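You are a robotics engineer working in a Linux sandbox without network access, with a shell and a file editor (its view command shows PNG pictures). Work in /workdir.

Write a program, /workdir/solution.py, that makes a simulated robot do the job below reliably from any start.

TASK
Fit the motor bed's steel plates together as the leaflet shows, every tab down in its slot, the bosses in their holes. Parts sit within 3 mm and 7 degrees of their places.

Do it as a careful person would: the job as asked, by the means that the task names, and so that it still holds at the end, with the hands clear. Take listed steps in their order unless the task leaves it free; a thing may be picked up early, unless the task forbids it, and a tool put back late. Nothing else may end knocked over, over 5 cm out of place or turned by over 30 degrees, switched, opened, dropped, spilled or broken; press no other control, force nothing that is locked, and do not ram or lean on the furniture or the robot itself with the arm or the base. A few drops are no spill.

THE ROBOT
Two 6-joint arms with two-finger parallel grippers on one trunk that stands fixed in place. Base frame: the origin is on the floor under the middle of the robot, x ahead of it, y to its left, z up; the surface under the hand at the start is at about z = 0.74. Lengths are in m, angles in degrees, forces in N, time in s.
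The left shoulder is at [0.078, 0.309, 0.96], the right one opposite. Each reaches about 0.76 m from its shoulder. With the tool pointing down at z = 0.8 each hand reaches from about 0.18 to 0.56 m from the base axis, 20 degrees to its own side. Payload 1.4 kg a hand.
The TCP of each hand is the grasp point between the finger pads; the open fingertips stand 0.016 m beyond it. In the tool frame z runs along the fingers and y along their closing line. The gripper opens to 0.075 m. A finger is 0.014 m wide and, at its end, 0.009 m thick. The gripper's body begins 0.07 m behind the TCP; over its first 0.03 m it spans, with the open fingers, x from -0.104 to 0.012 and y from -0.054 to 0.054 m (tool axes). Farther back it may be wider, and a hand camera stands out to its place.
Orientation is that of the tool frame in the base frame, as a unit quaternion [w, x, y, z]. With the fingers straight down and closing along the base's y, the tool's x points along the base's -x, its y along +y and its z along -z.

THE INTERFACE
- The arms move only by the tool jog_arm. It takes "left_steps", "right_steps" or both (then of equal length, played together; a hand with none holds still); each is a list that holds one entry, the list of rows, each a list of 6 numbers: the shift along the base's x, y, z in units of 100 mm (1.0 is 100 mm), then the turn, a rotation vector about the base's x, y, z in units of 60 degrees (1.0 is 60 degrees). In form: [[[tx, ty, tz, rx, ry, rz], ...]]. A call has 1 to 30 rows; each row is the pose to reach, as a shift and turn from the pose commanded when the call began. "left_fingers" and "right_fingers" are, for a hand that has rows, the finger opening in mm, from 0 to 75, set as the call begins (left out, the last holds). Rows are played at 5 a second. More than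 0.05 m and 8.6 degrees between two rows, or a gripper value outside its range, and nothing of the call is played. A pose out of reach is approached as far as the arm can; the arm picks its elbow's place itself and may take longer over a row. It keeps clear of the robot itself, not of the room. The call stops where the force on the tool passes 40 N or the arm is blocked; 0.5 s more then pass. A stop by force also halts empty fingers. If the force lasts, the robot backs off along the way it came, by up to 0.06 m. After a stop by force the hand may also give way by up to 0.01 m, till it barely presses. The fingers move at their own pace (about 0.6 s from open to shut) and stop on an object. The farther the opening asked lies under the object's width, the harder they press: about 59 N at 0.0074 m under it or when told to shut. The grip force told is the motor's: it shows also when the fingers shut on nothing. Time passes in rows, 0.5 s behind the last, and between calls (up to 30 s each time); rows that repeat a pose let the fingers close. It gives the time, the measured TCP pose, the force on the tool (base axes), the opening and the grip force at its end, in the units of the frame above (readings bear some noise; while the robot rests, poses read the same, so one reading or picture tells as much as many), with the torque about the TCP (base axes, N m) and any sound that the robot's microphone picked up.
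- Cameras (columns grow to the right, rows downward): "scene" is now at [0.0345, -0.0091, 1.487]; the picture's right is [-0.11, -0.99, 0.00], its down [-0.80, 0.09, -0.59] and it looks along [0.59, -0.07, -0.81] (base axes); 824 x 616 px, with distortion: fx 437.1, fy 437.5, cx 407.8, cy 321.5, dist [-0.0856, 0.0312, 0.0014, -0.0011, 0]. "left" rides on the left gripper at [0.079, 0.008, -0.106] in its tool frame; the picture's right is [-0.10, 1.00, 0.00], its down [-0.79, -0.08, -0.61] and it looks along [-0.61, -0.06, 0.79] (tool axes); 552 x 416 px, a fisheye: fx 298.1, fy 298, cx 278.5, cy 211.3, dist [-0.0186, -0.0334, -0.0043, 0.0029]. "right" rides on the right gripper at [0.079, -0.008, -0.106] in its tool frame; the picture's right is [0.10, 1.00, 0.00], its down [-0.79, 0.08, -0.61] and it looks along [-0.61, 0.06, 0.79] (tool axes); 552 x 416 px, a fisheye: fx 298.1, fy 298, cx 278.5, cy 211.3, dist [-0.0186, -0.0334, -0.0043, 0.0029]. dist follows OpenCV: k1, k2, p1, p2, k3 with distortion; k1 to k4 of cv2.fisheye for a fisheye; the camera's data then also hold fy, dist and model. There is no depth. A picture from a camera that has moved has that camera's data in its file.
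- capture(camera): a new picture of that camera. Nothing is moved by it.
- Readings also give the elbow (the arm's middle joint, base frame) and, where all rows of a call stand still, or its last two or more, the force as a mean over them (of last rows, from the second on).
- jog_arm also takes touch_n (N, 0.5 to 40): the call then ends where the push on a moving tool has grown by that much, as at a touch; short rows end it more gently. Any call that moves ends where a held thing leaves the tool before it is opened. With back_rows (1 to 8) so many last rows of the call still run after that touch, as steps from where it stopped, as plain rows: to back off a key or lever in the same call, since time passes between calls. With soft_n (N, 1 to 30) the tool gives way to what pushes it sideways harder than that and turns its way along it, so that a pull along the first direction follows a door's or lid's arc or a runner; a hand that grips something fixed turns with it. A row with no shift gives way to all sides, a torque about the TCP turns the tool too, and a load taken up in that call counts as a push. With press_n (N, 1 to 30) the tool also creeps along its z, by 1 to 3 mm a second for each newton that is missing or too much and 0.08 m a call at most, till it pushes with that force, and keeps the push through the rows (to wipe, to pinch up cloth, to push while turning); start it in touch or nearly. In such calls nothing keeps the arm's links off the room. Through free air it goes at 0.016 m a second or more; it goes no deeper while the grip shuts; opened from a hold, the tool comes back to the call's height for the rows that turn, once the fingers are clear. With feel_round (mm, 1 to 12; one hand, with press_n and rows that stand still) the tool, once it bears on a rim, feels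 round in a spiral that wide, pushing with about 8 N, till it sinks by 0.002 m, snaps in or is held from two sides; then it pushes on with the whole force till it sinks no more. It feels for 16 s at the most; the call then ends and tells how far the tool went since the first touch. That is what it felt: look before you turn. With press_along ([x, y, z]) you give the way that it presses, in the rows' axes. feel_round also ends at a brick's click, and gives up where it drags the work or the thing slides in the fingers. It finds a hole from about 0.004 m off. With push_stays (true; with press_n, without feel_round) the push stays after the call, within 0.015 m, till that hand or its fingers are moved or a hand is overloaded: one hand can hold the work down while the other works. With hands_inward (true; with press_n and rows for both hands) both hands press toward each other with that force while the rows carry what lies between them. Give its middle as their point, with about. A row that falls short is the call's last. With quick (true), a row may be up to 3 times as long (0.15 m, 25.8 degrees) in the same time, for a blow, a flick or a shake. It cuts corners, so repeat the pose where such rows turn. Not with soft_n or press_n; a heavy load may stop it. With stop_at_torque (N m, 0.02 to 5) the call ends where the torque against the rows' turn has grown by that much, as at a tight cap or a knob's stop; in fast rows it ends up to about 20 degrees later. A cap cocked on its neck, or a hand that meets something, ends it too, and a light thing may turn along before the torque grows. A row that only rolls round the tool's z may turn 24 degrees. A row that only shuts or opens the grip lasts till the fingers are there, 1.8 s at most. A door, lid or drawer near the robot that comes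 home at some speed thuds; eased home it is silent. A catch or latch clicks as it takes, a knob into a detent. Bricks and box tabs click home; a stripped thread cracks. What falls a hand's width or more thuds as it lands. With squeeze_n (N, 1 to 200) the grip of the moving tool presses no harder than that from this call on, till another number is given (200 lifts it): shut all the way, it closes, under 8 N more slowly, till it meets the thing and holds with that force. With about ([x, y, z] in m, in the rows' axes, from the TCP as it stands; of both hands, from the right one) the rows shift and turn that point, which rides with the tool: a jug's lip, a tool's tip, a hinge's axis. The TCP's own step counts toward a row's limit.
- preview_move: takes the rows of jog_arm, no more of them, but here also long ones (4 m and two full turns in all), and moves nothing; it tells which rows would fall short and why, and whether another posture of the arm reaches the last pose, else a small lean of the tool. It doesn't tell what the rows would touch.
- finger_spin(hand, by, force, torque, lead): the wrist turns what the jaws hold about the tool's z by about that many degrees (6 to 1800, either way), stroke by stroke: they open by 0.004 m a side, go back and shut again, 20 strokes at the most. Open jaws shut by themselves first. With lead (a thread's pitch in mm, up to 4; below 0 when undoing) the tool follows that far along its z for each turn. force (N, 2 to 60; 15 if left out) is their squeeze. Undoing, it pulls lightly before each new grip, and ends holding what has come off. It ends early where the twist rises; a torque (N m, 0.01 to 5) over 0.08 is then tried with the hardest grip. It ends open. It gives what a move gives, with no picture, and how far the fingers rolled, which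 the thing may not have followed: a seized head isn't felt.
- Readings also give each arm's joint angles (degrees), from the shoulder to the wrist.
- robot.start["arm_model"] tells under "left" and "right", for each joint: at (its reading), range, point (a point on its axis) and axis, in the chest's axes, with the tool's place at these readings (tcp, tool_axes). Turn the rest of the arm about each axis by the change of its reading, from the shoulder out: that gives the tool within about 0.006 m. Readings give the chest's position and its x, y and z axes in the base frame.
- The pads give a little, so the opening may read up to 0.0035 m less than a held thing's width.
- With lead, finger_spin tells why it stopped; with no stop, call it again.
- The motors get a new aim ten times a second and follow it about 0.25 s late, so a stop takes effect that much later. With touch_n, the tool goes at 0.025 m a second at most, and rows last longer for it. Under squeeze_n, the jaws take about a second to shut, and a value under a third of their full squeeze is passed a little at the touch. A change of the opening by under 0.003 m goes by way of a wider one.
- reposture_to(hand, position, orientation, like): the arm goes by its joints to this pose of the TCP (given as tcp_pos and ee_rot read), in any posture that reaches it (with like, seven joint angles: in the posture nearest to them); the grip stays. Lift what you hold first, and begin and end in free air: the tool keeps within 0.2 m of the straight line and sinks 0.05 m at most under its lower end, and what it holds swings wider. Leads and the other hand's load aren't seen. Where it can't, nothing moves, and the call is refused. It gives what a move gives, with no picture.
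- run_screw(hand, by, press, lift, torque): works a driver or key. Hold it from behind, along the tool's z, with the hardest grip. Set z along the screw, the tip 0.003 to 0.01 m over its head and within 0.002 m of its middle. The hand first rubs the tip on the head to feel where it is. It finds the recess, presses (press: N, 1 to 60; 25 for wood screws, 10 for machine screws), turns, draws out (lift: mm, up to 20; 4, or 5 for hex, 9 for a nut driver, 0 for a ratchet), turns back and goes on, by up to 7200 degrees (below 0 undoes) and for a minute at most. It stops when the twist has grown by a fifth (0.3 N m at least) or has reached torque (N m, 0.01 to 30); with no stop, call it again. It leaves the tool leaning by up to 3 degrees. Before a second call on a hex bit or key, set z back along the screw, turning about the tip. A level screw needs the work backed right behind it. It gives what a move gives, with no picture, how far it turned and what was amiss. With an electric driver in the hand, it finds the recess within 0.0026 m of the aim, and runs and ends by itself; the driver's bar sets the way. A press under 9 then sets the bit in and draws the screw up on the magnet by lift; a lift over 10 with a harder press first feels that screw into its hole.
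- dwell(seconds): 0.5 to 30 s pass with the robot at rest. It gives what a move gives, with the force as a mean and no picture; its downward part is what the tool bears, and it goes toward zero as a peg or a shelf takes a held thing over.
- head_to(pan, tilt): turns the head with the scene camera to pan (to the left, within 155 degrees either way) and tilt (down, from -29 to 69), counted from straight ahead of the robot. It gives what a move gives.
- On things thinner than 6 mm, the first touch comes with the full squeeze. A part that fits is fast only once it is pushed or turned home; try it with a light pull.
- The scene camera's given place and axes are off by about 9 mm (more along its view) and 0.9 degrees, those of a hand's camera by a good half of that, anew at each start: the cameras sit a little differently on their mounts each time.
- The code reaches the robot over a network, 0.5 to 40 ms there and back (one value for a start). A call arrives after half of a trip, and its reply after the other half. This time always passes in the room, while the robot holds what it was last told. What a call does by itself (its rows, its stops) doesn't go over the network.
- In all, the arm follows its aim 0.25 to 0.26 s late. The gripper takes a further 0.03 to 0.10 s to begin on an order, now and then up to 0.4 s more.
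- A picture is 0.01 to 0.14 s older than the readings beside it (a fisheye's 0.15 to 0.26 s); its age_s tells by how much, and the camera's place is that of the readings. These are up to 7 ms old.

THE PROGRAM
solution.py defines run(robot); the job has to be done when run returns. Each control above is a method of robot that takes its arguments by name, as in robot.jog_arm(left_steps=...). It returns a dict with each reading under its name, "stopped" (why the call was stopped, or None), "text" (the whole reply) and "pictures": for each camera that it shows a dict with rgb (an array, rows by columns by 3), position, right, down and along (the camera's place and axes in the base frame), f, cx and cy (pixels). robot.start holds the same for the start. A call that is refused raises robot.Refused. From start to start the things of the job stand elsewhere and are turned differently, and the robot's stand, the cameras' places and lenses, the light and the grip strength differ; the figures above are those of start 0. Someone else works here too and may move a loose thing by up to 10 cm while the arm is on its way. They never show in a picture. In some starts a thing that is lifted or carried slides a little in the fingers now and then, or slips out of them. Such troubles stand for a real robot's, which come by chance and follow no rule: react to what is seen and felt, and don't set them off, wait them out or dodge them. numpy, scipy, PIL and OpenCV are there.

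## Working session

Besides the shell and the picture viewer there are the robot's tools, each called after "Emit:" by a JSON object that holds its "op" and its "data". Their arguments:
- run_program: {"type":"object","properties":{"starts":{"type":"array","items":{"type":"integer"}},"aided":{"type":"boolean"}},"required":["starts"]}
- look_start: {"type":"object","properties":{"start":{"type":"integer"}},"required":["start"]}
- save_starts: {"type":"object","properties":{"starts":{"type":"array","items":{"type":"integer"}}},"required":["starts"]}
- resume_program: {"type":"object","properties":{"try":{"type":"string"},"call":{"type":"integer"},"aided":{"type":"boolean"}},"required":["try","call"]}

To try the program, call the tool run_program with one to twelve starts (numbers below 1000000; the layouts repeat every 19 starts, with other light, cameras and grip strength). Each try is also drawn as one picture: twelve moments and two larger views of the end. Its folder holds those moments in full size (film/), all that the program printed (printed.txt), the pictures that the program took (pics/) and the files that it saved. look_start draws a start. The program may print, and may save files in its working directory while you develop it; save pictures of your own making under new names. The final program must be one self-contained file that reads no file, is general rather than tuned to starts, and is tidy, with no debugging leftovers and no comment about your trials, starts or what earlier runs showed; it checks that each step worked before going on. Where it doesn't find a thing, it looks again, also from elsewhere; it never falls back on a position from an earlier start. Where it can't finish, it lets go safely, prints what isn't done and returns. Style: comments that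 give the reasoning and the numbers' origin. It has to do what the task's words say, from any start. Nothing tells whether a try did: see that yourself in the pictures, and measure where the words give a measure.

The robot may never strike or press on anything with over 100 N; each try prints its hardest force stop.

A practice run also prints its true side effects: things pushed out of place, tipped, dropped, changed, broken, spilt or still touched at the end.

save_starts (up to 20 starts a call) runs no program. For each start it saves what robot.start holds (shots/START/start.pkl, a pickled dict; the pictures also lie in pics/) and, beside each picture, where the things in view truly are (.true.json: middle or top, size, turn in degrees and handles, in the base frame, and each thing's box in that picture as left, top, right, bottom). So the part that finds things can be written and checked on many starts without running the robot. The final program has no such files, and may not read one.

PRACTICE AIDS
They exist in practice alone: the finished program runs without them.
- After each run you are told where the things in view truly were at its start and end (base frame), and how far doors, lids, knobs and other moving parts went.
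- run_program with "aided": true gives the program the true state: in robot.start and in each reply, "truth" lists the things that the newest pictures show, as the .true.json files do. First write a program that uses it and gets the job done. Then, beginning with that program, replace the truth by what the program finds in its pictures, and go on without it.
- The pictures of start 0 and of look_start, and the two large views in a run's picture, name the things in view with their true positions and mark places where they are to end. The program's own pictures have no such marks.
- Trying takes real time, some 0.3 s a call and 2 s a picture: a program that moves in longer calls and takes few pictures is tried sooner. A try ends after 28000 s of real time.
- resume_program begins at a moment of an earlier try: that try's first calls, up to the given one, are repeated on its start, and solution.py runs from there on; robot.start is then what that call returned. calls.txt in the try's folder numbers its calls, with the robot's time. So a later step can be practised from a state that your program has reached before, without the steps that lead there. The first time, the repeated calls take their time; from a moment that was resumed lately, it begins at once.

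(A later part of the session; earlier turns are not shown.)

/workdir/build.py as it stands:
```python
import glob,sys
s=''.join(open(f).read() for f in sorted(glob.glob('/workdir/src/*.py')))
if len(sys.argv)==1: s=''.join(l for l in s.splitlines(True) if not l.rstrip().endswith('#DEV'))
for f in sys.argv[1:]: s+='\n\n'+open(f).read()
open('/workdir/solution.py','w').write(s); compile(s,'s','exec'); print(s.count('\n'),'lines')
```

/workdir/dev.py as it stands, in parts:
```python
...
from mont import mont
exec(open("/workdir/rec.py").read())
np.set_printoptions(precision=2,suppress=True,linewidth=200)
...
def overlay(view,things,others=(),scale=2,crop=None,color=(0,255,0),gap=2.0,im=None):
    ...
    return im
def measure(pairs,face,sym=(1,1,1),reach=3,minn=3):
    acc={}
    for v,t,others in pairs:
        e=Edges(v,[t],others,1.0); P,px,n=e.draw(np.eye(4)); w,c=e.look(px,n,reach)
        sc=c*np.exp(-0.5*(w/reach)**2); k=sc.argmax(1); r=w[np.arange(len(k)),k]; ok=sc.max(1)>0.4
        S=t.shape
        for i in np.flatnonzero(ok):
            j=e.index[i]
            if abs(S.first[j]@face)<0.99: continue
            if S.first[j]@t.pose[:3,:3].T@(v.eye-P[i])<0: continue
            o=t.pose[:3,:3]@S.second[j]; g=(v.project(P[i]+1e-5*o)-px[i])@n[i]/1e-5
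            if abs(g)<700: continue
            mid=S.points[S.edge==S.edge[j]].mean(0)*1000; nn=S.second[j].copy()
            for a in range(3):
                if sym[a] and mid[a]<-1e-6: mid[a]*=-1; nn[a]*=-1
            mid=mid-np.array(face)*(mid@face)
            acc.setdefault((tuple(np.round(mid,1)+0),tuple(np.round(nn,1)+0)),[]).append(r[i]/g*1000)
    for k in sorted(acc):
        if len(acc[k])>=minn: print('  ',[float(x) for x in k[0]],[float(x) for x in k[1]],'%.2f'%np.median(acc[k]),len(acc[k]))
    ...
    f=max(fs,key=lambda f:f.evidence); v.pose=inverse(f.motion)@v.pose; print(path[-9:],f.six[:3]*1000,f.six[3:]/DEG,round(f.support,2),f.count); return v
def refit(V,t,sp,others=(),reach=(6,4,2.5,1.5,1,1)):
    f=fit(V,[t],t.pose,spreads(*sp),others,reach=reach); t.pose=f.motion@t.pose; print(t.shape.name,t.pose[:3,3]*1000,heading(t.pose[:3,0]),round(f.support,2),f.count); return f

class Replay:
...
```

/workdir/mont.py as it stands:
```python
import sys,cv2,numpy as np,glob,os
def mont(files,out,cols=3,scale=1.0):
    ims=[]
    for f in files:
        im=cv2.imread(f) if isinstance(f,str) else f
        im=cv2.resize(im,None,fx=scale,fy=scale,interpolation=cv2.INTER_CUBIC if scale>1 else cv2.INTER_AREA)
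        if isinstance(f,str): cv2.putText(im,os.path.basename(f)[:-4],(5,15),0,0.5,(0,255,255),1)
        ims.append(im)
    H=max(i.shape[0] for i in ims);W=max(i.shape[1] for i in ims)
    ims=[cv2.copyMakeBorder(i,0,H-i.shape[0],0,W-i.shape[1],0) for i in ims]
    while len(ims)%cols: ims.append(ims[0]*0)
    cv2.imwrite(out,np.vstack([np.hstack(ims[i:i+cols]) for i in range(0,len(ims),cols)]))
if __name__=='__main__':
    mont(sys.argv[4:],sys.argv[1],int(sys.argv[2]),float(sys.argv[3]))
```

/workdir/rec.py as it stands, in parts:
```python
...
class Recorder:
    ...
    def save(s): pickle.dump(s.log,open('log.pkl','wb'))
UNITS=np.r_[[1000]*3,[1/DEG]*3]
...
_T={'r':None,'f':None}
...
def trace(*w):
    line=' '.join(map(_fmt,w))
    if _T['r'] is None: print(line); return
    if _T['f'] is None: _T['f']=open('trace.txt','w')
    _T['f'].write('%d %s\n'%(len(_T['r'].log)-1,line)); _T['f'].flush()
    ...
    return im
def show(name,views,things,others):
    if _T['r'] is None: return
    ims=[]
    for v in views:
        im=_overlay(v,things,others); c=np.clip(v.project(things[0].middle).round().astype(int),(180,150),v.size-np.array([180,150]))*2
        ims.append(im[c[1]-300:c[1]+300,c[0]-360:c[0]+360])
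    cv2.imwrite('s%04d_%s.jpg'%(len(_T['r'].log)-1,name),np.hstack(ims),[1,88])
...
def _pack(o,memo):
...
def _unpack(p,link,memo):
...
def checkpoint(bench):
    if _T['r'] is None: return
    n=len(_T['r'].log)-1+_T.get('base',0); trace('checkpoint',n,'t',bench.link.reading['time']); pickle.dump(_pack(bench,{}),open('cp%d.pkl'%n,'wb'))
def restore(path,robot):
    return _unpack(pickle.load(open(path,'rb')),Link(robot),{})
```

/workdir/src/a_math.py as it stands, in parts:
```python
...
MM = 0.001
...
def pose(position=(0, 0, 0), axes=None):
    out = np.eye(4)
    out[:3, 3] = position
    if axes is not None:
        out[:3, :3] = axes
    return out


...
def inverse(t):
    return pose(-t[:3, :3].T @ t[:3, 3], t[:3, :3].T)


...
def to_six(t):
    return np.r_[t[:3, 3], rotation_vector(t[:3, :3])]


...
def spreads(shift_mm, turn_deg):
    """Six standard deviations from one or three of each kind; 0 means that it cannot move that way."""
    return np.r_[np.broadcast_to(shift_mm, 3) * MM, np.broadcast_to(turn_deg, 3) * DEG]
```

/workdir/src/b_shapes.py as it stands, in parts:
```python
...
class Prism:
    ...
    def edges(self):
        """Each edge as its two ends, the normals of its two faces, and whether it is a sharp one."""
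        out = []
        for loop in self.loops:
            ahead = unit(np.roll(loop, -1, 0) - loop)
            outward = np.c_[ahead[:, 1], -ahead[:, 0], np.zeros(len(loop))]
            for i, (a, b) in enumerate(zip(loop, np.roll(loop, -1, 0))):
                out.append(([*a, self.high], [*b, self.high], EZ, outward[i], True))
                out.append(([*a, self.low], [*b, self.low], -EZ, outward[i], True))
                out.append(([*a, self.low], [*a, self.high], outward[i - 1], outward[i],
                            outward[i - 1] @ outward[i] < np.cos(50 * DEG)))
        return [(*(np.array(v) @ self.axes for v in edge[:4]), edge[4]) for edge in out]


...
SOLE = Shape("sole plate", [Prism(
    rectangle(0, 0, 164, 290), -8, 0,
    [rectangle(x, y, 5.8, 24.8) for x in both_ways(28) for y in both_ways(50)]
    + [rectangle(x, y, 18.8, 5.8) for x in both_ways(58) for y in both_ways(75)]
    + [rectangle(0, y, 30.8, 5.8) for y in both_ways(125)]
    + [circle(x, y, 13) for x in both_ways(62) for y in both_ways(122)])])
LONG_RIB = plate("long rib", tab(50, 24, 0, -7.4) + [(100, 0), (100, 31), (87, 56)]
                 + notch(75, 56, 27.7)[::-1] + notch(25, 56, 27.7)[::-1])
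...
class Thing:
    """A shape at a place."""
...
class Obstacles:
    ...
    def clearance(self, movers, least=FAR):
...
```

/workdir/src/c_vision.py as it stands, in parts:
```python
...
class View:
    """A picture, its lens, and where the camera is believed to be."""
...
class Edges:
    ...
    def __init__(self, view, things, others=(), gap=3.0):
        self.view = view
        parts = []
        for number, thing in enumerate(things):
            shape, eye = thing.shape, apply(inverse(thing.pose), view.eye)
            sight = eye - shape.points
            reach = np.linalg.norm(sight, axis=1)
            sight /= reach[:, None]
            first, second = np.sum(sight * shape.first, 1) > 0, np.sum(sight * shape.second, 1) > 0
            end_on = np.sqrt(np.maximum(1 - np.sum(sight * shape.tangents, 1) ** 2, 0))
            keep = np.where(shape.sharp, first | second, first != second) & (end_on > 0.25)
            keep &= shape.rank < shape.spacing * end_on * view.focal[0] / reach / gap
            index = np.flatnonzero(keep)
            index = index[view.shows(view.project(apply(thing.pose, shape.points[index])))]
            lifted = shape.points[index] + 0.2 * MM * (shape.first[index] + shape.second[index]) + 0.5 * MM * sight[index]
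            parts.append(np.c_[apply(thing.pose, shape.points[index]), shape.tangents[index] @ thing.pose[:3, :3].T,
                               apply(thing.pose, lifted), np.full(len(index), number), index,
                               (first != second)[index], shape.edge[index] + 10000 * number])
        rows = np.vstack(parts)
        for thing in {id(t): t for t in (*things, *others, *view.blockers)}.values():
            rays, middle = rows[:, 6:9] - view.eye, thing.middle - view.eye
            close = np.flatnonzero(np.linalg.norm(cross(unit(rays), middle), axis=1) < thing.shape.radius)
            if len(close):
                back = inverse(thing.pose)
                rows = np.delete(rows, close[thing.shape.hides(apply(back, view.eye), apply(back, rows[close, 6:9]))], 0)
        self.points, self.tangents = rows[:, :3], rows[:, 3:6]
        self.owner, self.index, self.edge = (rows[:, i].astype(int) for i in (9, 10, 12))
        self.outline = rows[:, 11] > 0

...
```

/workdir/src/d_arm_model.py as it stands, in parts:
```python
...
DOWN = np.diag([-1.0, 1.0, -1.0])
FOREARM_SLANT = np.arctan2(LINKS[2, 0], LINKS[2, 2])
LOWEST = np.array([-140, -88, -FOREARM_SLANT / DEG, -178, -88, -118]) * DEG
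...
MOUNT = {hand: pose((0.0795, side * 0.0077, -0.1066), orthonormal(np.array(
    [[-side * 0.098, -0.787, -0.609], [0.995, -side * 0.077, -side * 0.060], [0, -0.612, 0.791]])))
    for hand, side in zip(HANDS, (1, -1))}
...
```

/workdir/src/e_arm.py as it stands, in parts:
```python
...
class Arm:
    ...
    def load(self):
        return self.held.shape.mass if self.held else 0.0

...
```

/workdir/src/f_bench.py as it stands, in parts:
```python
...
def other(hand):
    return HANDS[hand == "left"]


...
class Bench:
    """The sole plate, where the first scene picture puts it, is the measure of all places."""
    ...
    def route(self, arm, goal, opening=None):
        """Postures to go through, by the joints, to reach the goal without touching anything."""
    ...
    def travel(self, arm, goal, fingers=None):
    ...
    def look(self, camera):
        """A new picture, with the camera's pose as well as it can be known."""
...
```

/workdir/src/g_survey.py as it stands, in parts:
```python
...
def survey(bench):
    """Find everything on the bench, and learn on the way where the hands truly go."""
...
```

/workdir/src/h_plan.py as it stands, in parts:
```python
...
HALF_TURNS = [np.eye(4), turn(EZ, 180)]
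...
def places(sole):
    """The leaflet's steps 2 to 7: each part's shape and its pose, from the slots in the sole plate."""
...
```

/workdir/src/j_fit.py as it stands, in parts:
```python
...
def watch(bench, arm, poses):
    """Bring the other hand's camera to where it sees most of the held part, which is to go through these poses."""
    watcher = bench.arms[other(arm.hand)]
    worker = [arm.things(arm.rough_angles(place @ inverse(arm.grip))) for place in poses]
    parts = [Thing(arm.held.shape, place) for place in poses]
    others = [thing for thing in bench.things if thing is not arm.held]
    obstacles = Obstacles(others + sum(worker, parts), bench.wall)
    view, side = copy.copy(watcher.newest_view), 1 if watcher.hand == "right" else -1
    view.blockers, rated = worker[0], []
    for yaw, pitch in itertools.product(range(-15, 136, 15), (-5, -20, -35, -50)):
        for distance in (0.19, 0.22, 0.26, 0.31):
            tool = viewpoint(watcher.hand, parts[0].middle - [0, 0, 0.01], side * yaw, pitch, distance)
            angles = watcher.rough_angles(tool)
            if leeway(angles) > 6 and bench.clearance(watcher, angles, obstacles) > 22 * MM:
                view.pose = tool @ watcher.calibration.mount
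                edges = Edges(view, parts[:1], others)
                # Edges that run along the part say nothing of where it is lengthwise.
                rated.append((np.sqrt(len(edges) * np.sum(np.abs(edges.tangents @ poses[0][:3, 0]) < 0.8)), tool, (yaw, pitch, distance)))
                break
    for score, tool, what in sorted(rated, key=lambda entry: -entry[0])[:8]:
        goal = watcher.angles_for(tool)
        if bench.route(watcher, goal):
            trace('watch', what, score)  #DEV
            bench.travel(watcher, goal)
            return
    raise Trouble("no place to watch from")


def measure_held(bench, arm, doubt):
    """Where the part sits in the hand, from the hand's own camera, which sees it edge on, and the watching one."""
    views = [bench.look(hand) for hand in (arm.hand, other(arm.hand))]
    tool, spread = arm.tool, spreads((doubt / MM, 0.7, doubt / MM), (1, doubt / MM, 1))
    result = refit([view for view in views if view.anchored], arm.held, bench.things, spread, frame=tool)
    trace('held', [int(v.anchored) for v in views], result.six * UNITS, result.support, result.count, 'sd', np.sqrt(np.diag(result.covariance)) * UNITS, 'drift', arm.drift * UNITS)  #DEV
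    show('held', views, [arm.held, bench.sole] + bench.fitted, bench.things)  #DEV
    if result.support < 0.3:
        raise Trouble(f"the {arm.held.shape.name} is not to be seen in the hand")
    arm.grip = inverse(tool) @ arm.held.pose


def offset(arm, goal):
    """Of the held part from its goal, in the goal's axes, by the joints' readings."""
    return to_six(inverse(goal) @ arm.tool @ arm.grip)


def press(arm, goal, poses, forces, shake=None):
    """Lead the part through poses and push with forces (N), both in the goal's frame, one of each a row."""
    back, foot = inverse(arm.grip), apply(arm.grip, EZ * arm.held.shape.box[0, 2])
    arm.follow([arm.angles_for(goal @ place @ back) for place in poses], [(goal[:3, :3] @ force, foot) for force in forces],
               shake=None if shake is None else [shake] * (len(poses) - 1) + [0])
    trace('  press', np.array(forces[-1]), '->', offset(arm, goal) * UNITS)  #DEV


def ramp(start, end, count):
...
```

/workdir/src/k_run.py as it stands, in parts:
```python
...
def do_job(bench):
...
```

Emit:
{"op": "run_program", "data": {"starts": [8]}}

```text
start 8: the program ran to its end; ended at 298 s after 109 calls; force stops 0; side effects: none; picture: runs/014_start8/film.png
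truly, at the start (base frame, m): square middle rib middle [0.392, 0.372, 0.779], turned 0.0 degrees; long rib middle [0.395, -0.276, 0.78], turned 14.0 degrees; sloped end rib middle [0.391, 0.424, 0.783], turned 0.0 degrees; lifting eye middle [0.333, -0.235, 0.78], turned 14.0 degrees; top rail middle [0.422, -0.069, 0.751], turned -42.0 degrees; square middle rib middle [0.392, 0.32, 0.779], turned 0.0 degrees; long rib middle [0.408, -0.329, 0.78], turned 14.0 degrees; sloped end rib middle [0.392, 0.268, 0.783], turned 0.0 degrees; lifting eye middle [0.43, -0.211, 0.78], turned 14.0 degrees; top rail middle [0.523, 0.128, 0.757], turned 96.0 degrees; round boss middle [0.309, -0.087, 0.759], turned 80.0 degrees; round boss middle [0.259, -0.133, 0.751], turned -69.0 degrees; round boss middle [0.612, 0.259, 0.751], turned -9.0 degrees; round boss middle [0.601, -0.267, 0.751], turned -74.0 degrees; sole plate middle [0.375, 0.015, 0.744], turned -90.0 degrees; long plate stand middle [0.395, -0.276, 0.753], turned -76.0 degrees
truly, at the end (base frame, m): square middle rib middle [0.392, 0.372, 0.779], turned 0.0 degrees; long rib middle [0.403, 0.015, 0.772], turned 90.0 degrees; sloped end rib middle [0.391, 0.424, 0.783], turned 0.0 degrees; lifting eye middle [0.333, -0.235, 0.78], turned 14.0 degrees; top rail middle [0.44, -0.421, 0.743], turned 0.0 degrees; square middle rib middle [0.392, 0.32, 0.779], turned 0.0 degrees; long rib middle [0.411, -0.329, 0.78], turned 14.0 degrees; sloped end rib middle [0.392, 0.268, 0.783], turned 0.0 degrees; lifting eye middle [0.43, -0.211, 0.78], turned 14.0 degrees; top rail middle [0.523, 0.128, 0.757], turned 96.0 degrees; round boss middle [0.448, 0.201, 0.751], turned -29.0 degrees; round boss middle [0.259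, -0.133, 0.751], turned -69.0 degrees; round boss middle [0.612, 0.259, 0.751], turned -9.0 degrees; round boss middle [0.601, -0.267, 0.751], turned -74.0 degrees; long plate stand middle [0.395, -0.276, 0.753], turned -76.0 degrees; boss block middle [0.565, -0.135, 0.746], turned -90.0 degrees
Traceback (most recent call last):
  File "solution.py", line 1869, in run
    do_job(b)
    ~~~~~~^^^
  File "solution.py", line 1789, in do_job
    take(bench, thing, plan)
    ~~~~^^^^^^^^^^^^^^^^^^^^
  File "solution.py", line 1576, in take
    raise Trouble(f"the {arm.hand} hand did not get hold of the {thing.shape.name}")
<run_path>.Trouble: the right hand did not get hold of the long rib
```

```bash
cd /workdir; cat runs/014_start8/trace.txt; ls runs/014_start8
```

```text
40 short plate stand [0.383 0.346 0.740] 0.67
40 long plate stand [0.392 -0.277 0.740] 0.66
40 rail rest [0.525 0.093 0.740] 0.55
40 boss block [0.561 -0.134 0.740] 0.89
40 sloped end rib [-0.10 -0.68 0.04 -0.53 -0.02 -0.19] 0.76
40 sloped end rib [0.15 0.48 -0.29 0.44 -0.02 -0.12] 0.72
40 square middle rib [-0.01 0.10 -0.04 0.20 -0.08 -0.04] 0.75
40 square middle rib [0.10 0.05 -0.02 0.07 -0.04 -0.09] 0.75
40 long rib [-0.07 -0.29 -0.33 -0.13 -0.09 -0.07] 0.73
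40 long rib [0.00 -0.31 -0.46 -0.25 -0.11 0.09] 0.76
40 lifting eye [-0.16 0.14 -0.26 0.11 -0.02 -0.25] 0.72
40 lifting eye [-0.16 -0.45 -0.19 -0.48 -0.01 -0.09] 0.69
40 (top rail [0.517 0.129 0.757] 0.83) (top rail [0.417 -0.069 0.751] 0.81)
40 (round boss [0.304 -0.089 0.759] 0.79) (round boss [0.255 -0.135 0.751] 0.70) (round boss [0.599 -0.266 0.751] 0.69) (round boss [0.604 0.261 0.751] 0.67)
40 checkpoint 40 t 96.30
40 aside round boss [0.439 0.200 0.754] left -0.07
43 check round boss [-0.15 0.04 0.16 -0.09 -0.08 -0.00] 0.71 124
45 take left round boss miss [0.00 -0.14 0.14 0.12 0.02 0.12]
47 width 20.60
53 let go, spring [0.97 -0.79 0.64 -0.30 -0.15 -0.19]
55 check round boss [-0.47 0.03 -0.42 0.32 1.15 -0.00] 0.65 125
55 aside top rail [0.439 -0.420 0.743] right 4.07
59 check top rail [-0.05 -0.10 -0.03 -1.01 0.01 -0.03] 0.86 389
61 take right top rail miss [0.20 0.15 0.27 -0.11 -0.19 -0.16]
63 width 33.20
68 let go, spring [0.50 1.11 0.20 -0.00 -0.00 0.11]
70 check top rail [0.66 -0.71 0.89 -0.80 -0.37 0.13] 0.83 406
70 checkpoint 70 t 194.30
70 PLAN long rib right -0.04 [1.74 0.00 -44.97 0.00 -10.00 0.00]
72 check long rib [-0.18 0.56 0.25 1.20 -0.35 -0.21] 0.78 300
74 take right long rib miss [-0.18 0.47 0.18 -0.03 0.09 0.02]
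76 width 4.80
77 watch (60 -50 0.31) 179.40
83 held (1 1) [-1.01 0.73 1.13 -2.46 -0.78 0.18] 0.58 418 sd [0.13 0.08 0.26 0.10 0.22 0.07] drift [-0.16 0.01 -0.15 0.01 0.08 0.04]
83   high [1.51 2.90 15.35 2.76 -0.72 0.15]
87   hover want [0.00 -0.41 10.12 -6.00 0.00 0.00] read [0.06 -1.04 10.20 -6.12 0.04 -0.06]
89 held (1 1) [0.11 0.39 0.04 -0.01 -0.10 -0.11] 0.66 410 sd [0.13 0.07 0.24 0.10 0.21 0.07] drift [-0.05 0.29 -0.25 0.06 0.06 0.05]
89   seen [0.65 -1.19 10.45 -6.12 -0.19 -0.02]
90   press [0.00 0.00 -3.50] -> [-1.27 -0.07 6.86 -5.90 0.05 -0.04]
91   press [0.00 3.50 -3.50] -> [1.36 7.02 4.83 -5.07 -0.31 -0.48]
92   press [-0.00 3.50 -6.30] -> [2.03 7.93 4.32 -5.04 -0.36 -0.35]
93   press [-1.77 3.50 -6.30] -> [0.69 7.41 3.88 -4.90 -0.03 -0.39]
94   press [0.000 0.000 0.000] -> [2.92 -1.58 6.94 -0.87 -0.68 0.28]
95   press [-0.00 -0.00 -6.00] -> [2.15 -0.70 5.36 -0.18 -0.57 0.19]
96   press [-0.83 -1.44 -6.00] -> [1.66 -1.29 4.87 -0.00 -0.74 -0.19]
97   press [-1.67 -2.89 -6.00] -> [-1.10 -0.07 -1.87 0.25 -0.07 -0.29]
99 let go, spring [-1.40 0.88 -0.22 0.45 0.32 0.10]
102 FITTED long rib [1.33 0.87 0.88 0.08 0.24 0.05] 0.68 548
102 checkpoint 102 t 280.40
102 PLAN long rib right -0.06 [0.00 0.00 -44.00 0.00 0.00 0.00]
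105 check long rib [-0.54 0.34 -0.05 0.62 -0.68 -0.26] 0.74 284
107 take right long rib miss [-0.28 -0.85 1.13 -0.27 -0.21 0.06]
109 width 0.00
calls.txt
cp102.pkl
cp40.pkl
cp70.pkl
film
film.png
log.pkl
pics
printed.txt
s0083_held.jpg
s0089_held.jpg
s0102_fitted.jpg
solution.py
trace.txt
```

```bash
cd /workdir && cat > lg.py <<'E'
import pickle,sys
L=pickle.load(open('runs/%s/log.pkl'%sys.argv[1],'rb'))
for i in range(int(sys.argv[2]),int(sys.argv[3])+1):
    n,kw,r=L[i]
    if n=='capture': print(i,n,kw); continue
    h='left' if 'left_steps' in kw or kw.get('hand')=='left' else 'right'
    if 'refused' in r: print(i,n,r); continue
    print(i,n,h,len(kw.get(h+'_steps',[[]])[0]),kw.get(h+'_fingers'),'t',r['time'],'w',r[h+'_gripper_width'],'gf',r[h+'_grip_force'],'F',r[h+'_ft_force'],r['stopped'],[l for l in r['text'].split('\n') if 'sound' in l.lower() or 'heard' in l.lower()])
E
python3 lg.py 014_start8 73 109
```

```text
73 jog_arm right 3 None t 200.0 w 0.0214 gf 0.0 F [-0.4, 0.2, 0.8] None []
74 jog_arm right 6 None t 201.8 w 0.0214 gf 0.1 F [-0.2, 0.0, 1.3] None []
75 jog_arm right 3 0.0 t 203.1 w 0.0048 gf 49.3 F [-0.7, -0.3, 2.5] None []
76 jog_arm right 10 None t 205.6 w 0.0048 gf 50.0 F [-0.4, 0.2, -5.0] None []
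77 jog_arm right 22 None t 210.8 w 0.0048 gf 50.0 F [-2.3, -1.9, -4.7] None []
78 jog_arm left 25 None t 219.0 w 0.0315 gf 0.0 F [1.1, 0.4, 0.6] None []
79 jog_arm right 4 None t 220.4 w 0.0048 gf 49.7 F [1.5, 1.5, -3.4] None []
80 jog_arm right 18 None t 224.5 w 0.0048 gf 50.0 F [-0.1, 1.3, -4.3] None []
81 jog_arm right 18 None t 228.7 w 0.0048 gf 49.6 F [1.3, 1.3, -4.8] None []
82 capture {'camera': 'right'}
83 capture {'camera': 'left'}
84 jog_arm right 4 None t 230.6 w 0.0048 gf 50.0 F [5.2, 3.6, -5.1] None []
85 jog_arm right 18 None t 234.8 w 0.0048 gf 50.1 F [-0.8, -1.1, -3.5] None []
86 jog_arm right 18 None t 238.9 w 0.0048 gf 49.7 F [-0.2, -0.1, -4.1] None []
87 jog_arm right 18 None t 243.1 w 0.0048 gf 49.7 F [0.2, 1.1, -3.6] None []
88 capture {'camera': 'right'}
89 capture {'camera': 'left'}
90 jog_arm right 7 None t 245.5 w 0.0048 gf 49.6 F [-0.1, -0.1, 2.5] None []
91 jog_arm right 8 None t 247.7 w 0.0048 gf 50.3 F [3.8, 1.0, -2.9] None []
92 jog_arm right 16 None t 251.4 w 0.0048 gf 50.5 F [3.5, -0.3, -0.8] None []
93 jog_arm right 16 None t 255.2 w 0.0048 gf 50.3 F [3.2, 2.6, -0.1] None []
94 jog_arm right 13 None t 258.4 w 0.0048 gf 50.2 F [-1.8, -1.0, -4.4] None []
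95 jog_arm right 24 None t 263.9 w 0.0048 gf 49.4 F [-3.4, -3.7, -0.1] None []
96 jog_arm right 24 None t 269.4 w 0.0048 gf 50.2 F [-4.0, -3.3, -0.1] None []
97 jog_arm right 26 None t 275.2 w 0.0048 gf 50.4 F [-3.6, -0.2, -2.1] None []
98 jog_arm right 6 None t 277.0 w 0.0048 gf 50.0 F [-0.7, -1.8, -1.5] None []
99 jog_arm right 3 15.799999999999997 t 278.3 w 0.016 gf 0.0 F [0.2, 0.7, 0.2] None []
100 jog_arm right 8 None t 280.4 w 0.016 gf 0.1 F [0.6, -0.3, -0.7] None []
101 capture {'camera': 'left'}
102 capture {'camera': 'right'}
103 jog_arm left 25 None t 286.6 w 0.0315 gf 0.0 F [0.8, -1.1, -1.7] None []
104 jog_arm right 19 21.0 t 291.1 w 0.0208 gf 0.0 F [2.6, 0.6, 0.0] None []
105 capture {'camera': 'right'}
106 jog_arm right 3 None t 292.5 w 0.0208 gf 0.0 F [-0.2, -0.2, 0.3] None []
107 jog_arm right 6 None t 294.2 w 0.0208 gf 0.0 F [-0.1, 0.8, 0.8] None []
108 jog_arm right 3 0.0 t 295.6 w 0.0047 gf 49.9 F [-1.1, 0.9, 1.6] None []
109 jog_arm right 10 None t 298.1 w 0.0 gf 38.4 F [0.6, 0.5, -1.6] None []
```

View /workdir/runs/014_start8/s0089_held.jpg

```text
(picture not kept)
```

```bash
cd /workdir && python3 - <<'E'
import pickle
L=pickle.load(open('runs/014_start8/log.pkl','rb'))
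print(L[109][2]['text']); print(L[109][2].keys())
E
```

```text
time: 298.1
left_tcp_pos: [0.221, 0.5511, 0.9594]
left_ee_rot: [0.082, -0.256, 0.963, 0.023]
left_ft_force: [0.3, -0.9, -1.2]
left_moment: [0.02, -0.04, -0.01]
left_gripper_width: 0.0315
left_grip_force: 0.1
left_joint angles: [-56.0, 6.2, 0.0, 101.8, 63.2, 85.8, -25.8]
left_elbow: [0.0856, 0.3404, 1.2218]
right_tcp_pos: [0.4088, -0.3312, 0.8629]
right_ee_rot: [-0.001, -0.085, 0.996, 0.006]
right_ft_force: [0.6, 0.5, -1.6]
right_moment: [-0.01, -0.02, -0.04]
right_gripper_width: 0.0
right_grip_force: 38.4
right_joint angles: [-3.8, 30.9, 0.0, 92.2, 57.1, 89.3, -13.5]
right_elbow: [0.216, -0.3095, 1.1845]
right joints allow a turn about the tool's z of: [140.0, -100.0]
chest position: [-0.0002, -0.0, 0.9601]
chest axes: [[1.0, 0.0, 0.0], [0.0, 1.0, 0.0], [0.0, 0.0, 1.0]]
head pan, tilt: [0.1, 58.0]
dict_keys(['stopped', 'text', 'time', 'left_tcp_pos', 'left_ee_rot', 'left_ft_force', 'left_moment', 'left_gripper_width', 'left_grip_force', 'left_joint angles', 'left_elbow', 'right_tcp_pos', 'right_ee_rot', 'right_ft_force', 'right_moment', 'right_gripper_width', 'right_grip_force', 'right_joint angles', 'right_elbow', "right joints allow a turn about the tool's z of", 'chest position', 'chest axes', 'head pan, tilt', 'pictures'])
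```

View /workdir/runs/014_start8/s0083_held.jpg

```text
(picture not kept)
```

```bash
cd /workdir && cat >> dev.py <<'E'
def replay_from(run,n,stop=None,cp=None):
    """bench restored at checkpoint n of a run, with a robot that replays from there"""
    rr=Replay('/workdir/runs/'+run,stop); base=int(open('/workdir/runs/%s/base.txt'%run).read().split()[1]) if os.path.exists('/workdir/runs/%s/base.txt'%run) else 0
    rr.n=n-base; k=rr.n
    while rr.log[k][0]=='capture': k-=1
    rr.start=dict(rr.log[k][2])
    return restore(cp or '/workdir/runs/%s/cp%d.pkl'%(run,n),rr)
E
cat > t24.py <<'E'
exec(open('dev.py').read())
b=replay_from('014_start8',70,stop=91)
_m=measure_held; got=[]
def measure_held(bench,arm,doubt):
    g0=arm.grip.copy(); look=bench.look; V=[]
    bench.look=lambda c:(V.append(look(c)),V[-1])[1]
    _m(bench,arm,doubt); bench.look=look; got.append((V,arm.tool,g0,arm.grip.copy()))
try: do_job(b)
except Replay.End: pass
V,tool,g0,g1=got[0]; v=V[0]; ims=[]
for g in (None,g0,g1):
    t=[Thing(LONG_RIB,tool@g)] if g is not None else []
    ims.append(overlay(v,t,(),scale=4,crop=(240,0,340,230)))
v=got[1][0][0]; ims.append(overlay(v,[],(),scale=4,crop=(240,0,340,230)))
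cv2.imwrite('v/a.png',np.clip(np.hstack(ims)*1.4,0,255))
print(to_six(inverse(MOUNT['right'])@b.arms['right'].calibration.mount)*UNITS)
E
python3 t24.py
```

```text
PLAN long rib right -0.04 [1.74 0.00 -44.97 0.00 -10.00 0.00]Traceback (most recent call last):
  File "/workdir/t24.py", line 8, in <module>
    try: do_job(b)
         ~~~~~~^^^
  File "/workdir/src/k_run.py", line 17, in do_job
    take(bench, thing, plan)
    ~~~~^^^^^^^^^^^^^^^^^^^^
  File "/workdir/src/i_handle.py", line 41, in take
    if check_on(bench, [bench.look(arm.hand)], thing) > 8 * MM:
       ~~~~~~~~^^^^^^^^^^^^^^^^^^^^^^^^^^^^^^^^^^^^^^
  File "/workdir/src/i_handle.py", line 23, in check_on
    result = refit(views, thing, bench.things, spread, search, level_frame(thing))
TypeError: refit() takes from 3 to 5 positional arguments but 6 were given
```

View /workdir/v/a.png

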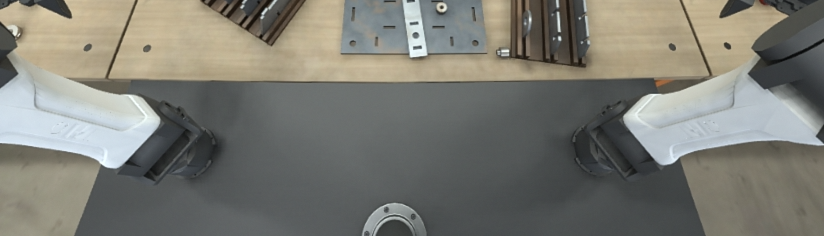

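```bash
cd /workdir && sed -i 's/^def refit(V,t,sp/def refit_old(V,t,sp/; s/^def measure(pairs/def measure_old(pairs/' dev.py && python3 t24.py
```

```text
PLAN long rib right -0.04 [1.74 0.00 -44.97 0.00 -10.00 0.00]
check long rib [-0.18 0.56 0.25 1.20 -0.35 -0.21] 0.78 300
take right long rib miss [-0.18 0.47 0.18 -0.03 0.09 0.02]
width 4.80
watch (60 -50 0.31) 179.40
held (1 1) [-1.01 0.73 1.13 -2.46 -0.78 0.18] 0.58 418 sd [0.13 0.08 0.26 0.10 0.22 0.07] drift [-0.16 0.01 -0.15 0.01 0.08 0.04]
  high [1.51 2.90 15.35 2.76 -0.72 0.15]
  hover want [0.00 -0.41 10.12 -6.00 0.00 0.00] read [0.06 -1.04 10.20 -6.12 0.04 -0.06]
held (1 1) [0.11 0.39 0.04 -0.01 -0.10 -0.11] 0.66 410 sd [0.13 0.07 0.24 0.10 0.21 0.07] drift [-0.05 0.29 -0.25 0.06 0.06 0.05]
  seen [0.65 -1.19 10.45 -6.12 -0.19 -0.02]
  press [0.00 0.00 -3.50] -> [-1.27 -0.07 6.86 -5.90 0.05 -0.04]
[ 1.13  5.52 -3.47  0.03  0.11 -0.22][ WARN:0@7.221] global loadsave.cpp:1063 imwrite_ Unsupported depth image for selected encoder is fallbacked to CV_8U.
```

View /workdir/v/a.png

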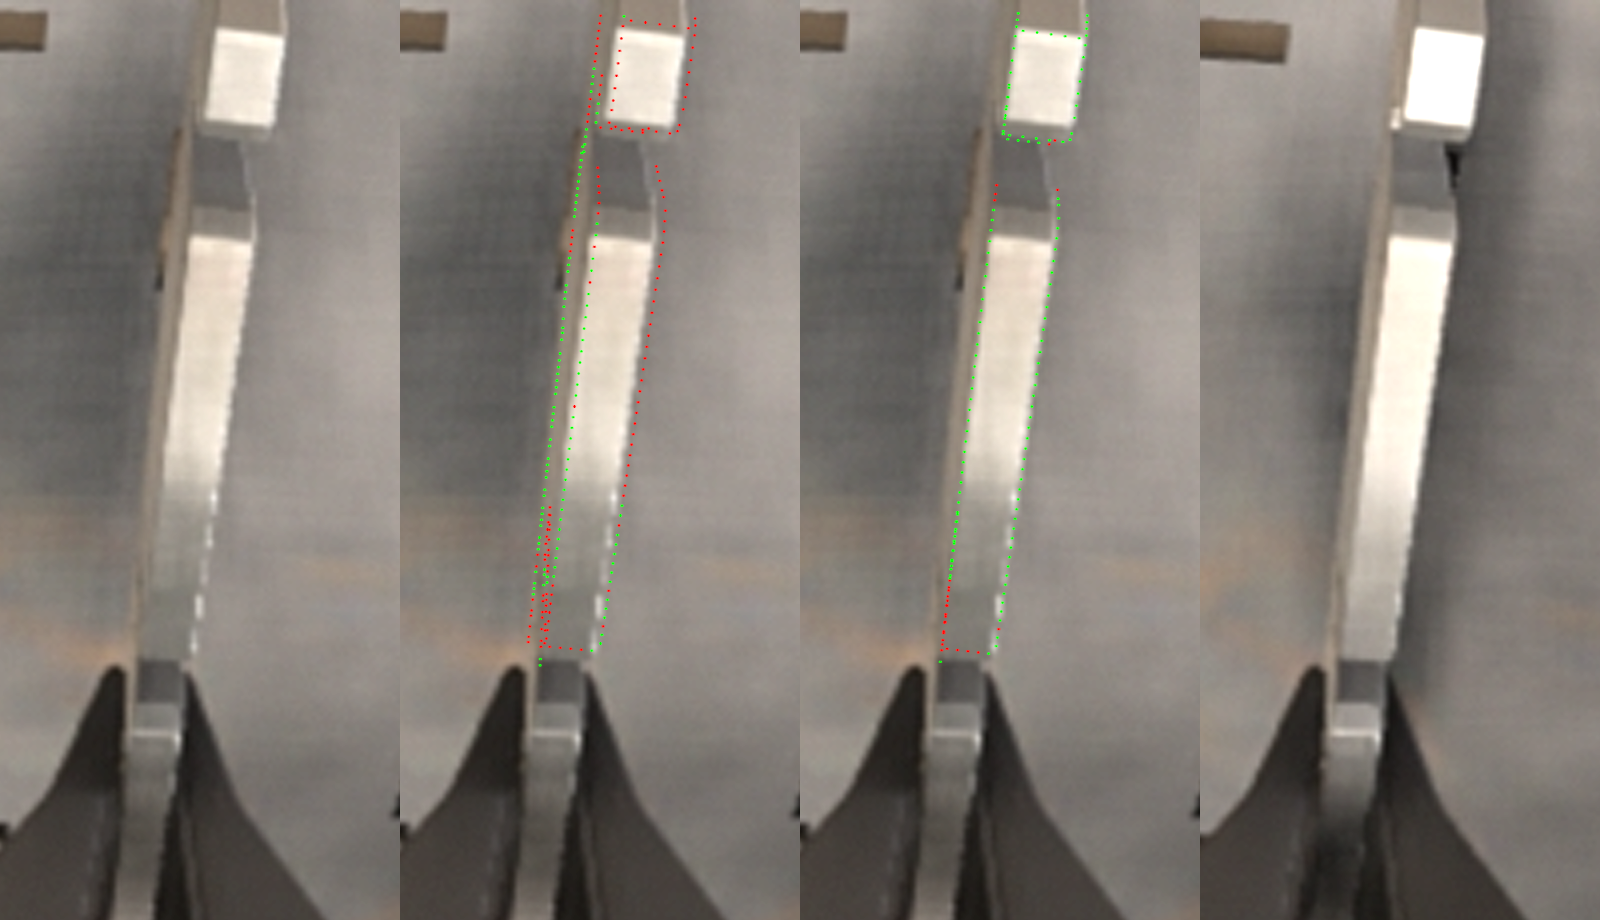

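View /workdir/runs/014_start8/s0102_fitted.jpg

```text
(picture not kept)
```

```bash
cd /workdir && df -h . | tail -1 && sed -i 's/outward\[i - 1\] @ outward\[i\] < np.cos(50 \* DEG)/outward[i - 1] @ outward[i] < np.cos(25 * DEG)/' src/b_shapes.py && python3 - <<'E'
s=open('/workdir/rec.py').read()
s=s.replace('''def show(name,views,things,others):
    if _T['r'] is None: return
''','''def show(name,views,things,others,extra=None):
    if _T['r'] is None: return
    memo={}; pickle.dump([_pack([things,others,extra,[v.blockers for v in views]],memo),[(dict(v.picture,rgb=cv2.imencode('.png',v.rgb)[1]),v.pose,cv2.imencode('.png',v.usable)[1],v.anchored) for v in views]],open('s%04d_%s.pkl'%(len(_T['r'].log)-1,name),'wb'))
''')
s+='''def load_shown(path):
    p,V=pickle.load(open(path,'rb')); things,others,extra,bl=_unpack(p,None,{}); views=[]
    for (pic,ps,us,an),b in zip(V,bl):
        v=View(dict(pic,rgb=cv2.imdecode(pic['rgb'],1))); v.pose=ps; v.usable=cv2.imdecode(us,0); v.anchored=an; v.blockers=b; views.append(v)
    return views,things,others,extra
'''
open('/workdir/rec.py','w').write(s)
p='/workdir/src/j_fit.py'; s=open(p).read()
s=s.replace("spreads((doubt / MM, 0.7, doubt / MM), (1, doubt / MM, 1))","spreads((doubt / MM, 0.5, doubt / MM), (0, doubt / MM, 0.4))")
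s=s.replace("    result = refit([view for view in views if view.anchored], arm.held","    prior = arm.held.pose  #DEV\n    result = refit([view for view in views if view.anchored], arm.held")
s=s.replace("show('held', views, [arm.held, bench.sole] + bench.fitted, bench.things)","show('held', views, [arm.held, bench.sole] + bench.fitted, bench.things, (prior, tool))")
s=s.replace("bench.travel(watcher, goal)","bench.travel(watcher, goal, fingers=WIDE)")
s=s.replace("bench.clearance(watcher, angles, obstacles)","bench.clearance(watcher, angles, obstacles, WIDE)").replace("bench.route(watcher, goal)","bench.route(watcher, goal, WIDE)")
s=s.replace("""    trace('  press', np.array(forces[-1]), '->', offset(arm, goal) * UNITS)  #DEV
""","""    trace('  press', np.array(forces[-1]), '->', offset(arm, goal) * UNITS)  #DEV
    peek(arm, goal)  #DEV
""")
open(p,'w').write(s)
p='/workdir/src/d_arm_model.py'; s=open(p).read()
s=s.replace("FOREARM_SLANT =","WIDE = 75 * MM                    # the fingers' largest opening\nFOREARM_SLANT =",1)
open(p,'w').write(s)
E
cat >> rec.py <<'E'
def peek(arm,goal):
    b=_T.get('peek')
    if b is None: return
    drift,cal=arm.drift,arm.calibration; learn=cal.learn; cal.learn=lambda *a:None
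    views=[b.look(h) for h in (arm.hand,other(arm.hand))]; del cal.learn
    tool=arm.tool; seen=to_six(inverse(goal)@tool@arm.grip)*UNITS
    r=refit(views,arm.held,b.things,spreads((2,0.7,2),(1.0,2,0.5)),frame=tool)
    trace('     peek by camera',seen,'in hand',r.six*UNITS,r.support); show('peek',views,[arm.held,b.sole]+b.fitted,b.things,(tool@arm.grip,tool)); arm.drift=drift
E
cat > e7.py <<'E'
def run(robot):
    robot=Recorder(robot); _T['r']=robot
    try:
        if robot.start['time']>1:
            path,n=open('/workdir/v/resume.txt').read().split(); _T['base']=int(n); open('base.txt','w').write(path+' '+n); b=restore('/workdir/runs/%s/cp%s.pkl'%(path,n),robot)
        else:
            b=Bench(robot); survey(b); checkpoint(b)
        if os.path.exists('/workdir/v/peek'): _T['peek']=b
        do_job(b)
    except Exception: traceback.print_exc(limit=-3)
    finally: robot.save()
E
touch v/peek; echo "014_start8 70" > v/resume.txt; python3 build.py rec.py e7.py; sed -n 68,71p runs/014_start8/calls.txt
```

```text
/dev/vda        252G  2.5G   79G   3% /
1889 lines
68 191.7 s jog_arm
69 194.3 s jog_arm
70 194.3 s capture
71 198.4 s jog_arm
```

Emit:
{"op": "resume_program", "data": {"try": "runs/014_start8", "call": 69}}

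```text
start 8: the program ran to its end; ended at 275 s after 42 calls; force stops 0; side effects: none; picture: runs/015_start8/film.png
truly, at the start (base frame, m): square middle rib middle [0.392, 0.372, 0.779], turned 0.0 degrees; long rib middle [0.395, -0.276, 0.78], turned 14.0 degrees; sloped end rib middle [0.391, 0.424, 0.783], turned 0.0 degrees; lifting eye middle [0.333, -0.235, 0.78], turned 14.0 degrees; top rail middle [0.422, -0.069, 0.751], turned -42.0 degrees; square middle rib middle [0.392, 0.32, 0.779], turned 0.0 degrees; long rib middle [0.408, -0.329, 0.78], turned 14.0 degrees; sloped end rib middle [0.392, 0.268, 0.783], turned 0.0 degrees; lifting eye middle [0.43, -0.211, 0.78], turned 14.0 degrees; top rail middle [0.523, 0.128, 0.757], turned 96.0 degrees; round boss middle [0.309, -0.087, 0.759], turned 80.0 degrees; round boss middle [0.259, -0.133, 0.751], turned -69.0 degrees; round boss middle [0.612, 0.259, 0.751], turned -9.0 degrees; round boss middle [0.601, -0.267, 0.751], turned -74.0 degrees; sole plate middle [0.375, 0.015, 0.744], turned -90.0 degrees; long plate stand middle [0.395, -0.276, 0.753], turned -76.0 degrees
truly, at the end (base frame, m): square middle rib middle [0.392, 0.372, 0.779], turned 0.0 degrees; long rib middle [0.403, 0.015, 0.772], turned 90.0 degrees; sloped end rib middle [0.391, 0.424, 0.783], turned 0.0 degrees; lifting eye middle [0.333, -0.235, 0.78], turned 14.0 degrees; top rail middle [0.441, -0.42, 0.743], turned 0.0 degrees; square middle rib middle [0.392, 0.32, 0.779], turned 0.0 degrees; long rib middle [0.411, -0.332, 0.78], turned 14.0 degrees; sloped end rib middle [0.392, 0.268, 0.783], turned 0.0 degrees; lifting eye middle [0.43, -0.211, 0.78], turned 14.0 degrees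; top rail middle [0.523, 0.128, 0.757], turned 96.0 degrees; round boss middle [0.448, 0.201, 0.751], turned -18.0 degrees; round boss middle [0.259, -0.133, 0.751], turned -69.0 degrees; round boss middle [0.612, 0.259, 0.751], turned -9.0 degrees; round boss middle [0.601, -0.267, 0.751], turned -74.0 degrees; long plate stand middle [0.395, -0.276, 0.753], turned -76.0 degrees; boss block middle [0.565, -0.135, 0.746], turned -90.0 degrees
Traceback (most recent call last):
  File "solution.py", line 1887, in run
    do_job(b)
    ~~~~~~^^^
  File "solution.py", line 1792, in do_job
    take(bench, thing, plan)
    ~~~~^^^^^^^^^^^^^^^^^^^^
  File "solution.py", line 1577, in take
    raise Trouble(f"the {arm.hand} hand did not get hold of the {thing.shape.name}")
<run_path>.Trouble: the right hand did not get hold of the long rib
```

```bash
cd /workdir && cat runs/015_start8/trace.txt; python3 lg.py 015_start8 39 42
```

```text
0 checkpoint 70 t 194.50
0 PLAN long rib right -0.04 [1.74 0.00 -44.97 0.00 -10.00 0.00]
2 check long rib [-0.04 0.53 0.30 1.15 -0.13 -0.22] 0.76 338
4 take right long rib miss [-0.65 0.21 -0.30 0.03 -0.01 0.21]
6 width 4.70
7 watch (60 -50 0.31) 194.46
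13 held (1 1) [-0.19 0.14 -0.51 -0.00 0.19 -0.35] 0.63 458 sd [0.10 0.07 0.16 0.00 0.15 0.06] drift [-0.13 0.10 -0.18 0.01 0.08 0.06]
13   high [0.74 0.23 17.49 0.28 -0.02 0.40]
16   hover want [0.00 -0.41 10.12 -6.00 0.00 0.00] read [0.11 -0.15 10.31 -6.00 0.01 -0.11]
18 held (1 1) [0.39 0.07 0.63 -0.00 -0.04 -0.10] 0.65 453 sd [0.10 0.07 0.17 0.00 0.16 0.06] drift [0.01 0.11 -0.21 0.04 0.06 0.03]
18   seen [0.09 -0.31 9.75 -5.95 -0.08 -0.08]
19   press [0.00 0.00 -3.50] -> [-0.86 0.64 4.39 -5.76 0.01 0.05]
21      peek by camera [-0.05 0.71 4.46 -5.79 0.01 0.08] in hand [0.17 0.12 0.40 -0.03 -0.01 -0.07] 0.69
22   press [0.00 3.50 -3.50] -> [-0.60 3.89 1.11 -5.32 0.13 0.18]
24      peek by camera [-0.07 0.61 1.42 -5.81 0.09 0.09] in hand [-0.33 0.68 1.63 -2.35 -0.90 0.36] 0.67
25   press [0.000 0.000 0.000] -> [0.36 0.10 3.88 -0.73 0.26 0.21]
27      peek by camera [0.72 0.39 4.05 -0.76 0.31 0.26] in hand [0.25 0.06 0.21 -0.05 0.13 0.02] 0.68
28   press [-0.00 -0.00 -6.00] -> [-0.50 0.55 -0.87 -0.20 0.31 0.25]
30      peek by camera [-0.45 0.44 -0.38 -0.15 0.34 0.28] in hand [0.25 0.08 0.05 -0.17 -0.22 0.06] 0.64
32 let go, spring [0.40 -0.30 0.01 0.11 0.04 0.00]
35 FITTED long rib [0.49 1.70 -0.74 1.54 -0.36 0.11] 0.70 574
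35 checkpoint 105 t 257.40
35 PLAN long rib right -0.06 [0.00 0.00 -44.00 0.00 0.00 0.00]
38 check long rib [-0.25 0.53 0.20 1.07 -0.20 -0.21] 0.75 342
40 take right long rib miss [1.03 -1.14 0.92 -0.04 -0.15 -0.08]
42 width 0.10
39 jog_arm right 3 None t 269.8 w 0.0208 gf 0.1 F [-0.1, -0.3, 1.0] None []
40 jog_arm right 6 None t 271.6 w 0.0208 gf 0.0 F [-0.6, -0.8, -0.2] None []
41 jog_arm right 3 0.0 t 272.9 w 0.0048 gf 50.0 F [1.2, 0.3, 2.2] None []
42 jog_arm right 10 None t 275.4 w 0.0001 gf 38.3 F [-0.4, 0.6, -1.5] None []
```

```bash
cd /workdir && python3 - <<'E'
p='src/c_vision.py'; s=open(p).read()
old=s[s.index("            first, second = np.sum(sight * shape.first, 1) > 0"):s.index("            keep &= shape.rank <")]
new='''            facing = np.c_[np.sum(sight * shape.first, 1), np.sum(sight * shape.second, 1)]
            first, second = (facing > 0).T
            end_on = np.sqrt(np.maximum(1 - np.sum(sight * shape.tangents, 1) ** 2, 0))
            # The far edge of a face seen at under 7 degrees would be taken for its near edge.
            keep = np.where(shape.sharp, facing.max(1) > 0.12, first != second) & (end_on > 0.25)
'''
s=s.replace(old,new); open(p,'w').write(s)
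E
cat > t25.py <<'E'
exec(open('dev.py').read())
for f in sorted(glob.glob('runs/%s/s*_%s.pkl'%(sys.argv[1],sys.argv[2]))):
    views,things,others,extra=load_shown(f); t=things[0]; out=[]
    sole=[o for o in others if o.shape is SOLE][0]
    if extra is None:
        P=min((p.pose@h for p in places(sole) if p.shape is t.shape for h in HALF_TURNS),key=lambda p:np.abs(p-t.pose).sum())
    for V in (views,views[:1],views[1:]):
        if extra: t.pose=extra[0]; r=refit(V,t,others,spreads((2.5,.5,2.5),(0,2.5,.4)),frame=extra[1])
        else: t.pose=P; r=refit(V,t,others,spreads((1,1,3),(3,2,1)))
        out+=[r.six*UNITS,r.support,r.count,'|']
    trace(f[-16:],*out)
E
python3 t25.py 015_start8 '*'
```

```text
Traceback (most recent call last):
  File "/workdir/t25.py", line 3, in <module>
    views,things,others,extra=load_shown(f); t=things[0]; out=[]
                              ~~~~~~~~~~^^^
  File "<string>", line 70, in load_shown
  File "<string>", line 62, in _unpack
  File "<string>", line 62, in <genexpr>
  File "<string>", line 62, in _unpack
  File "<string>", line 62, in <genexpr>
  File "<string>", line 62, in _unpack
  File "<string>", line 62, in <genexpr>
  File "<string>", line 60, in _unpack
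  File "<string>", line 57, in _unpack
KeyError: 'finger'
```

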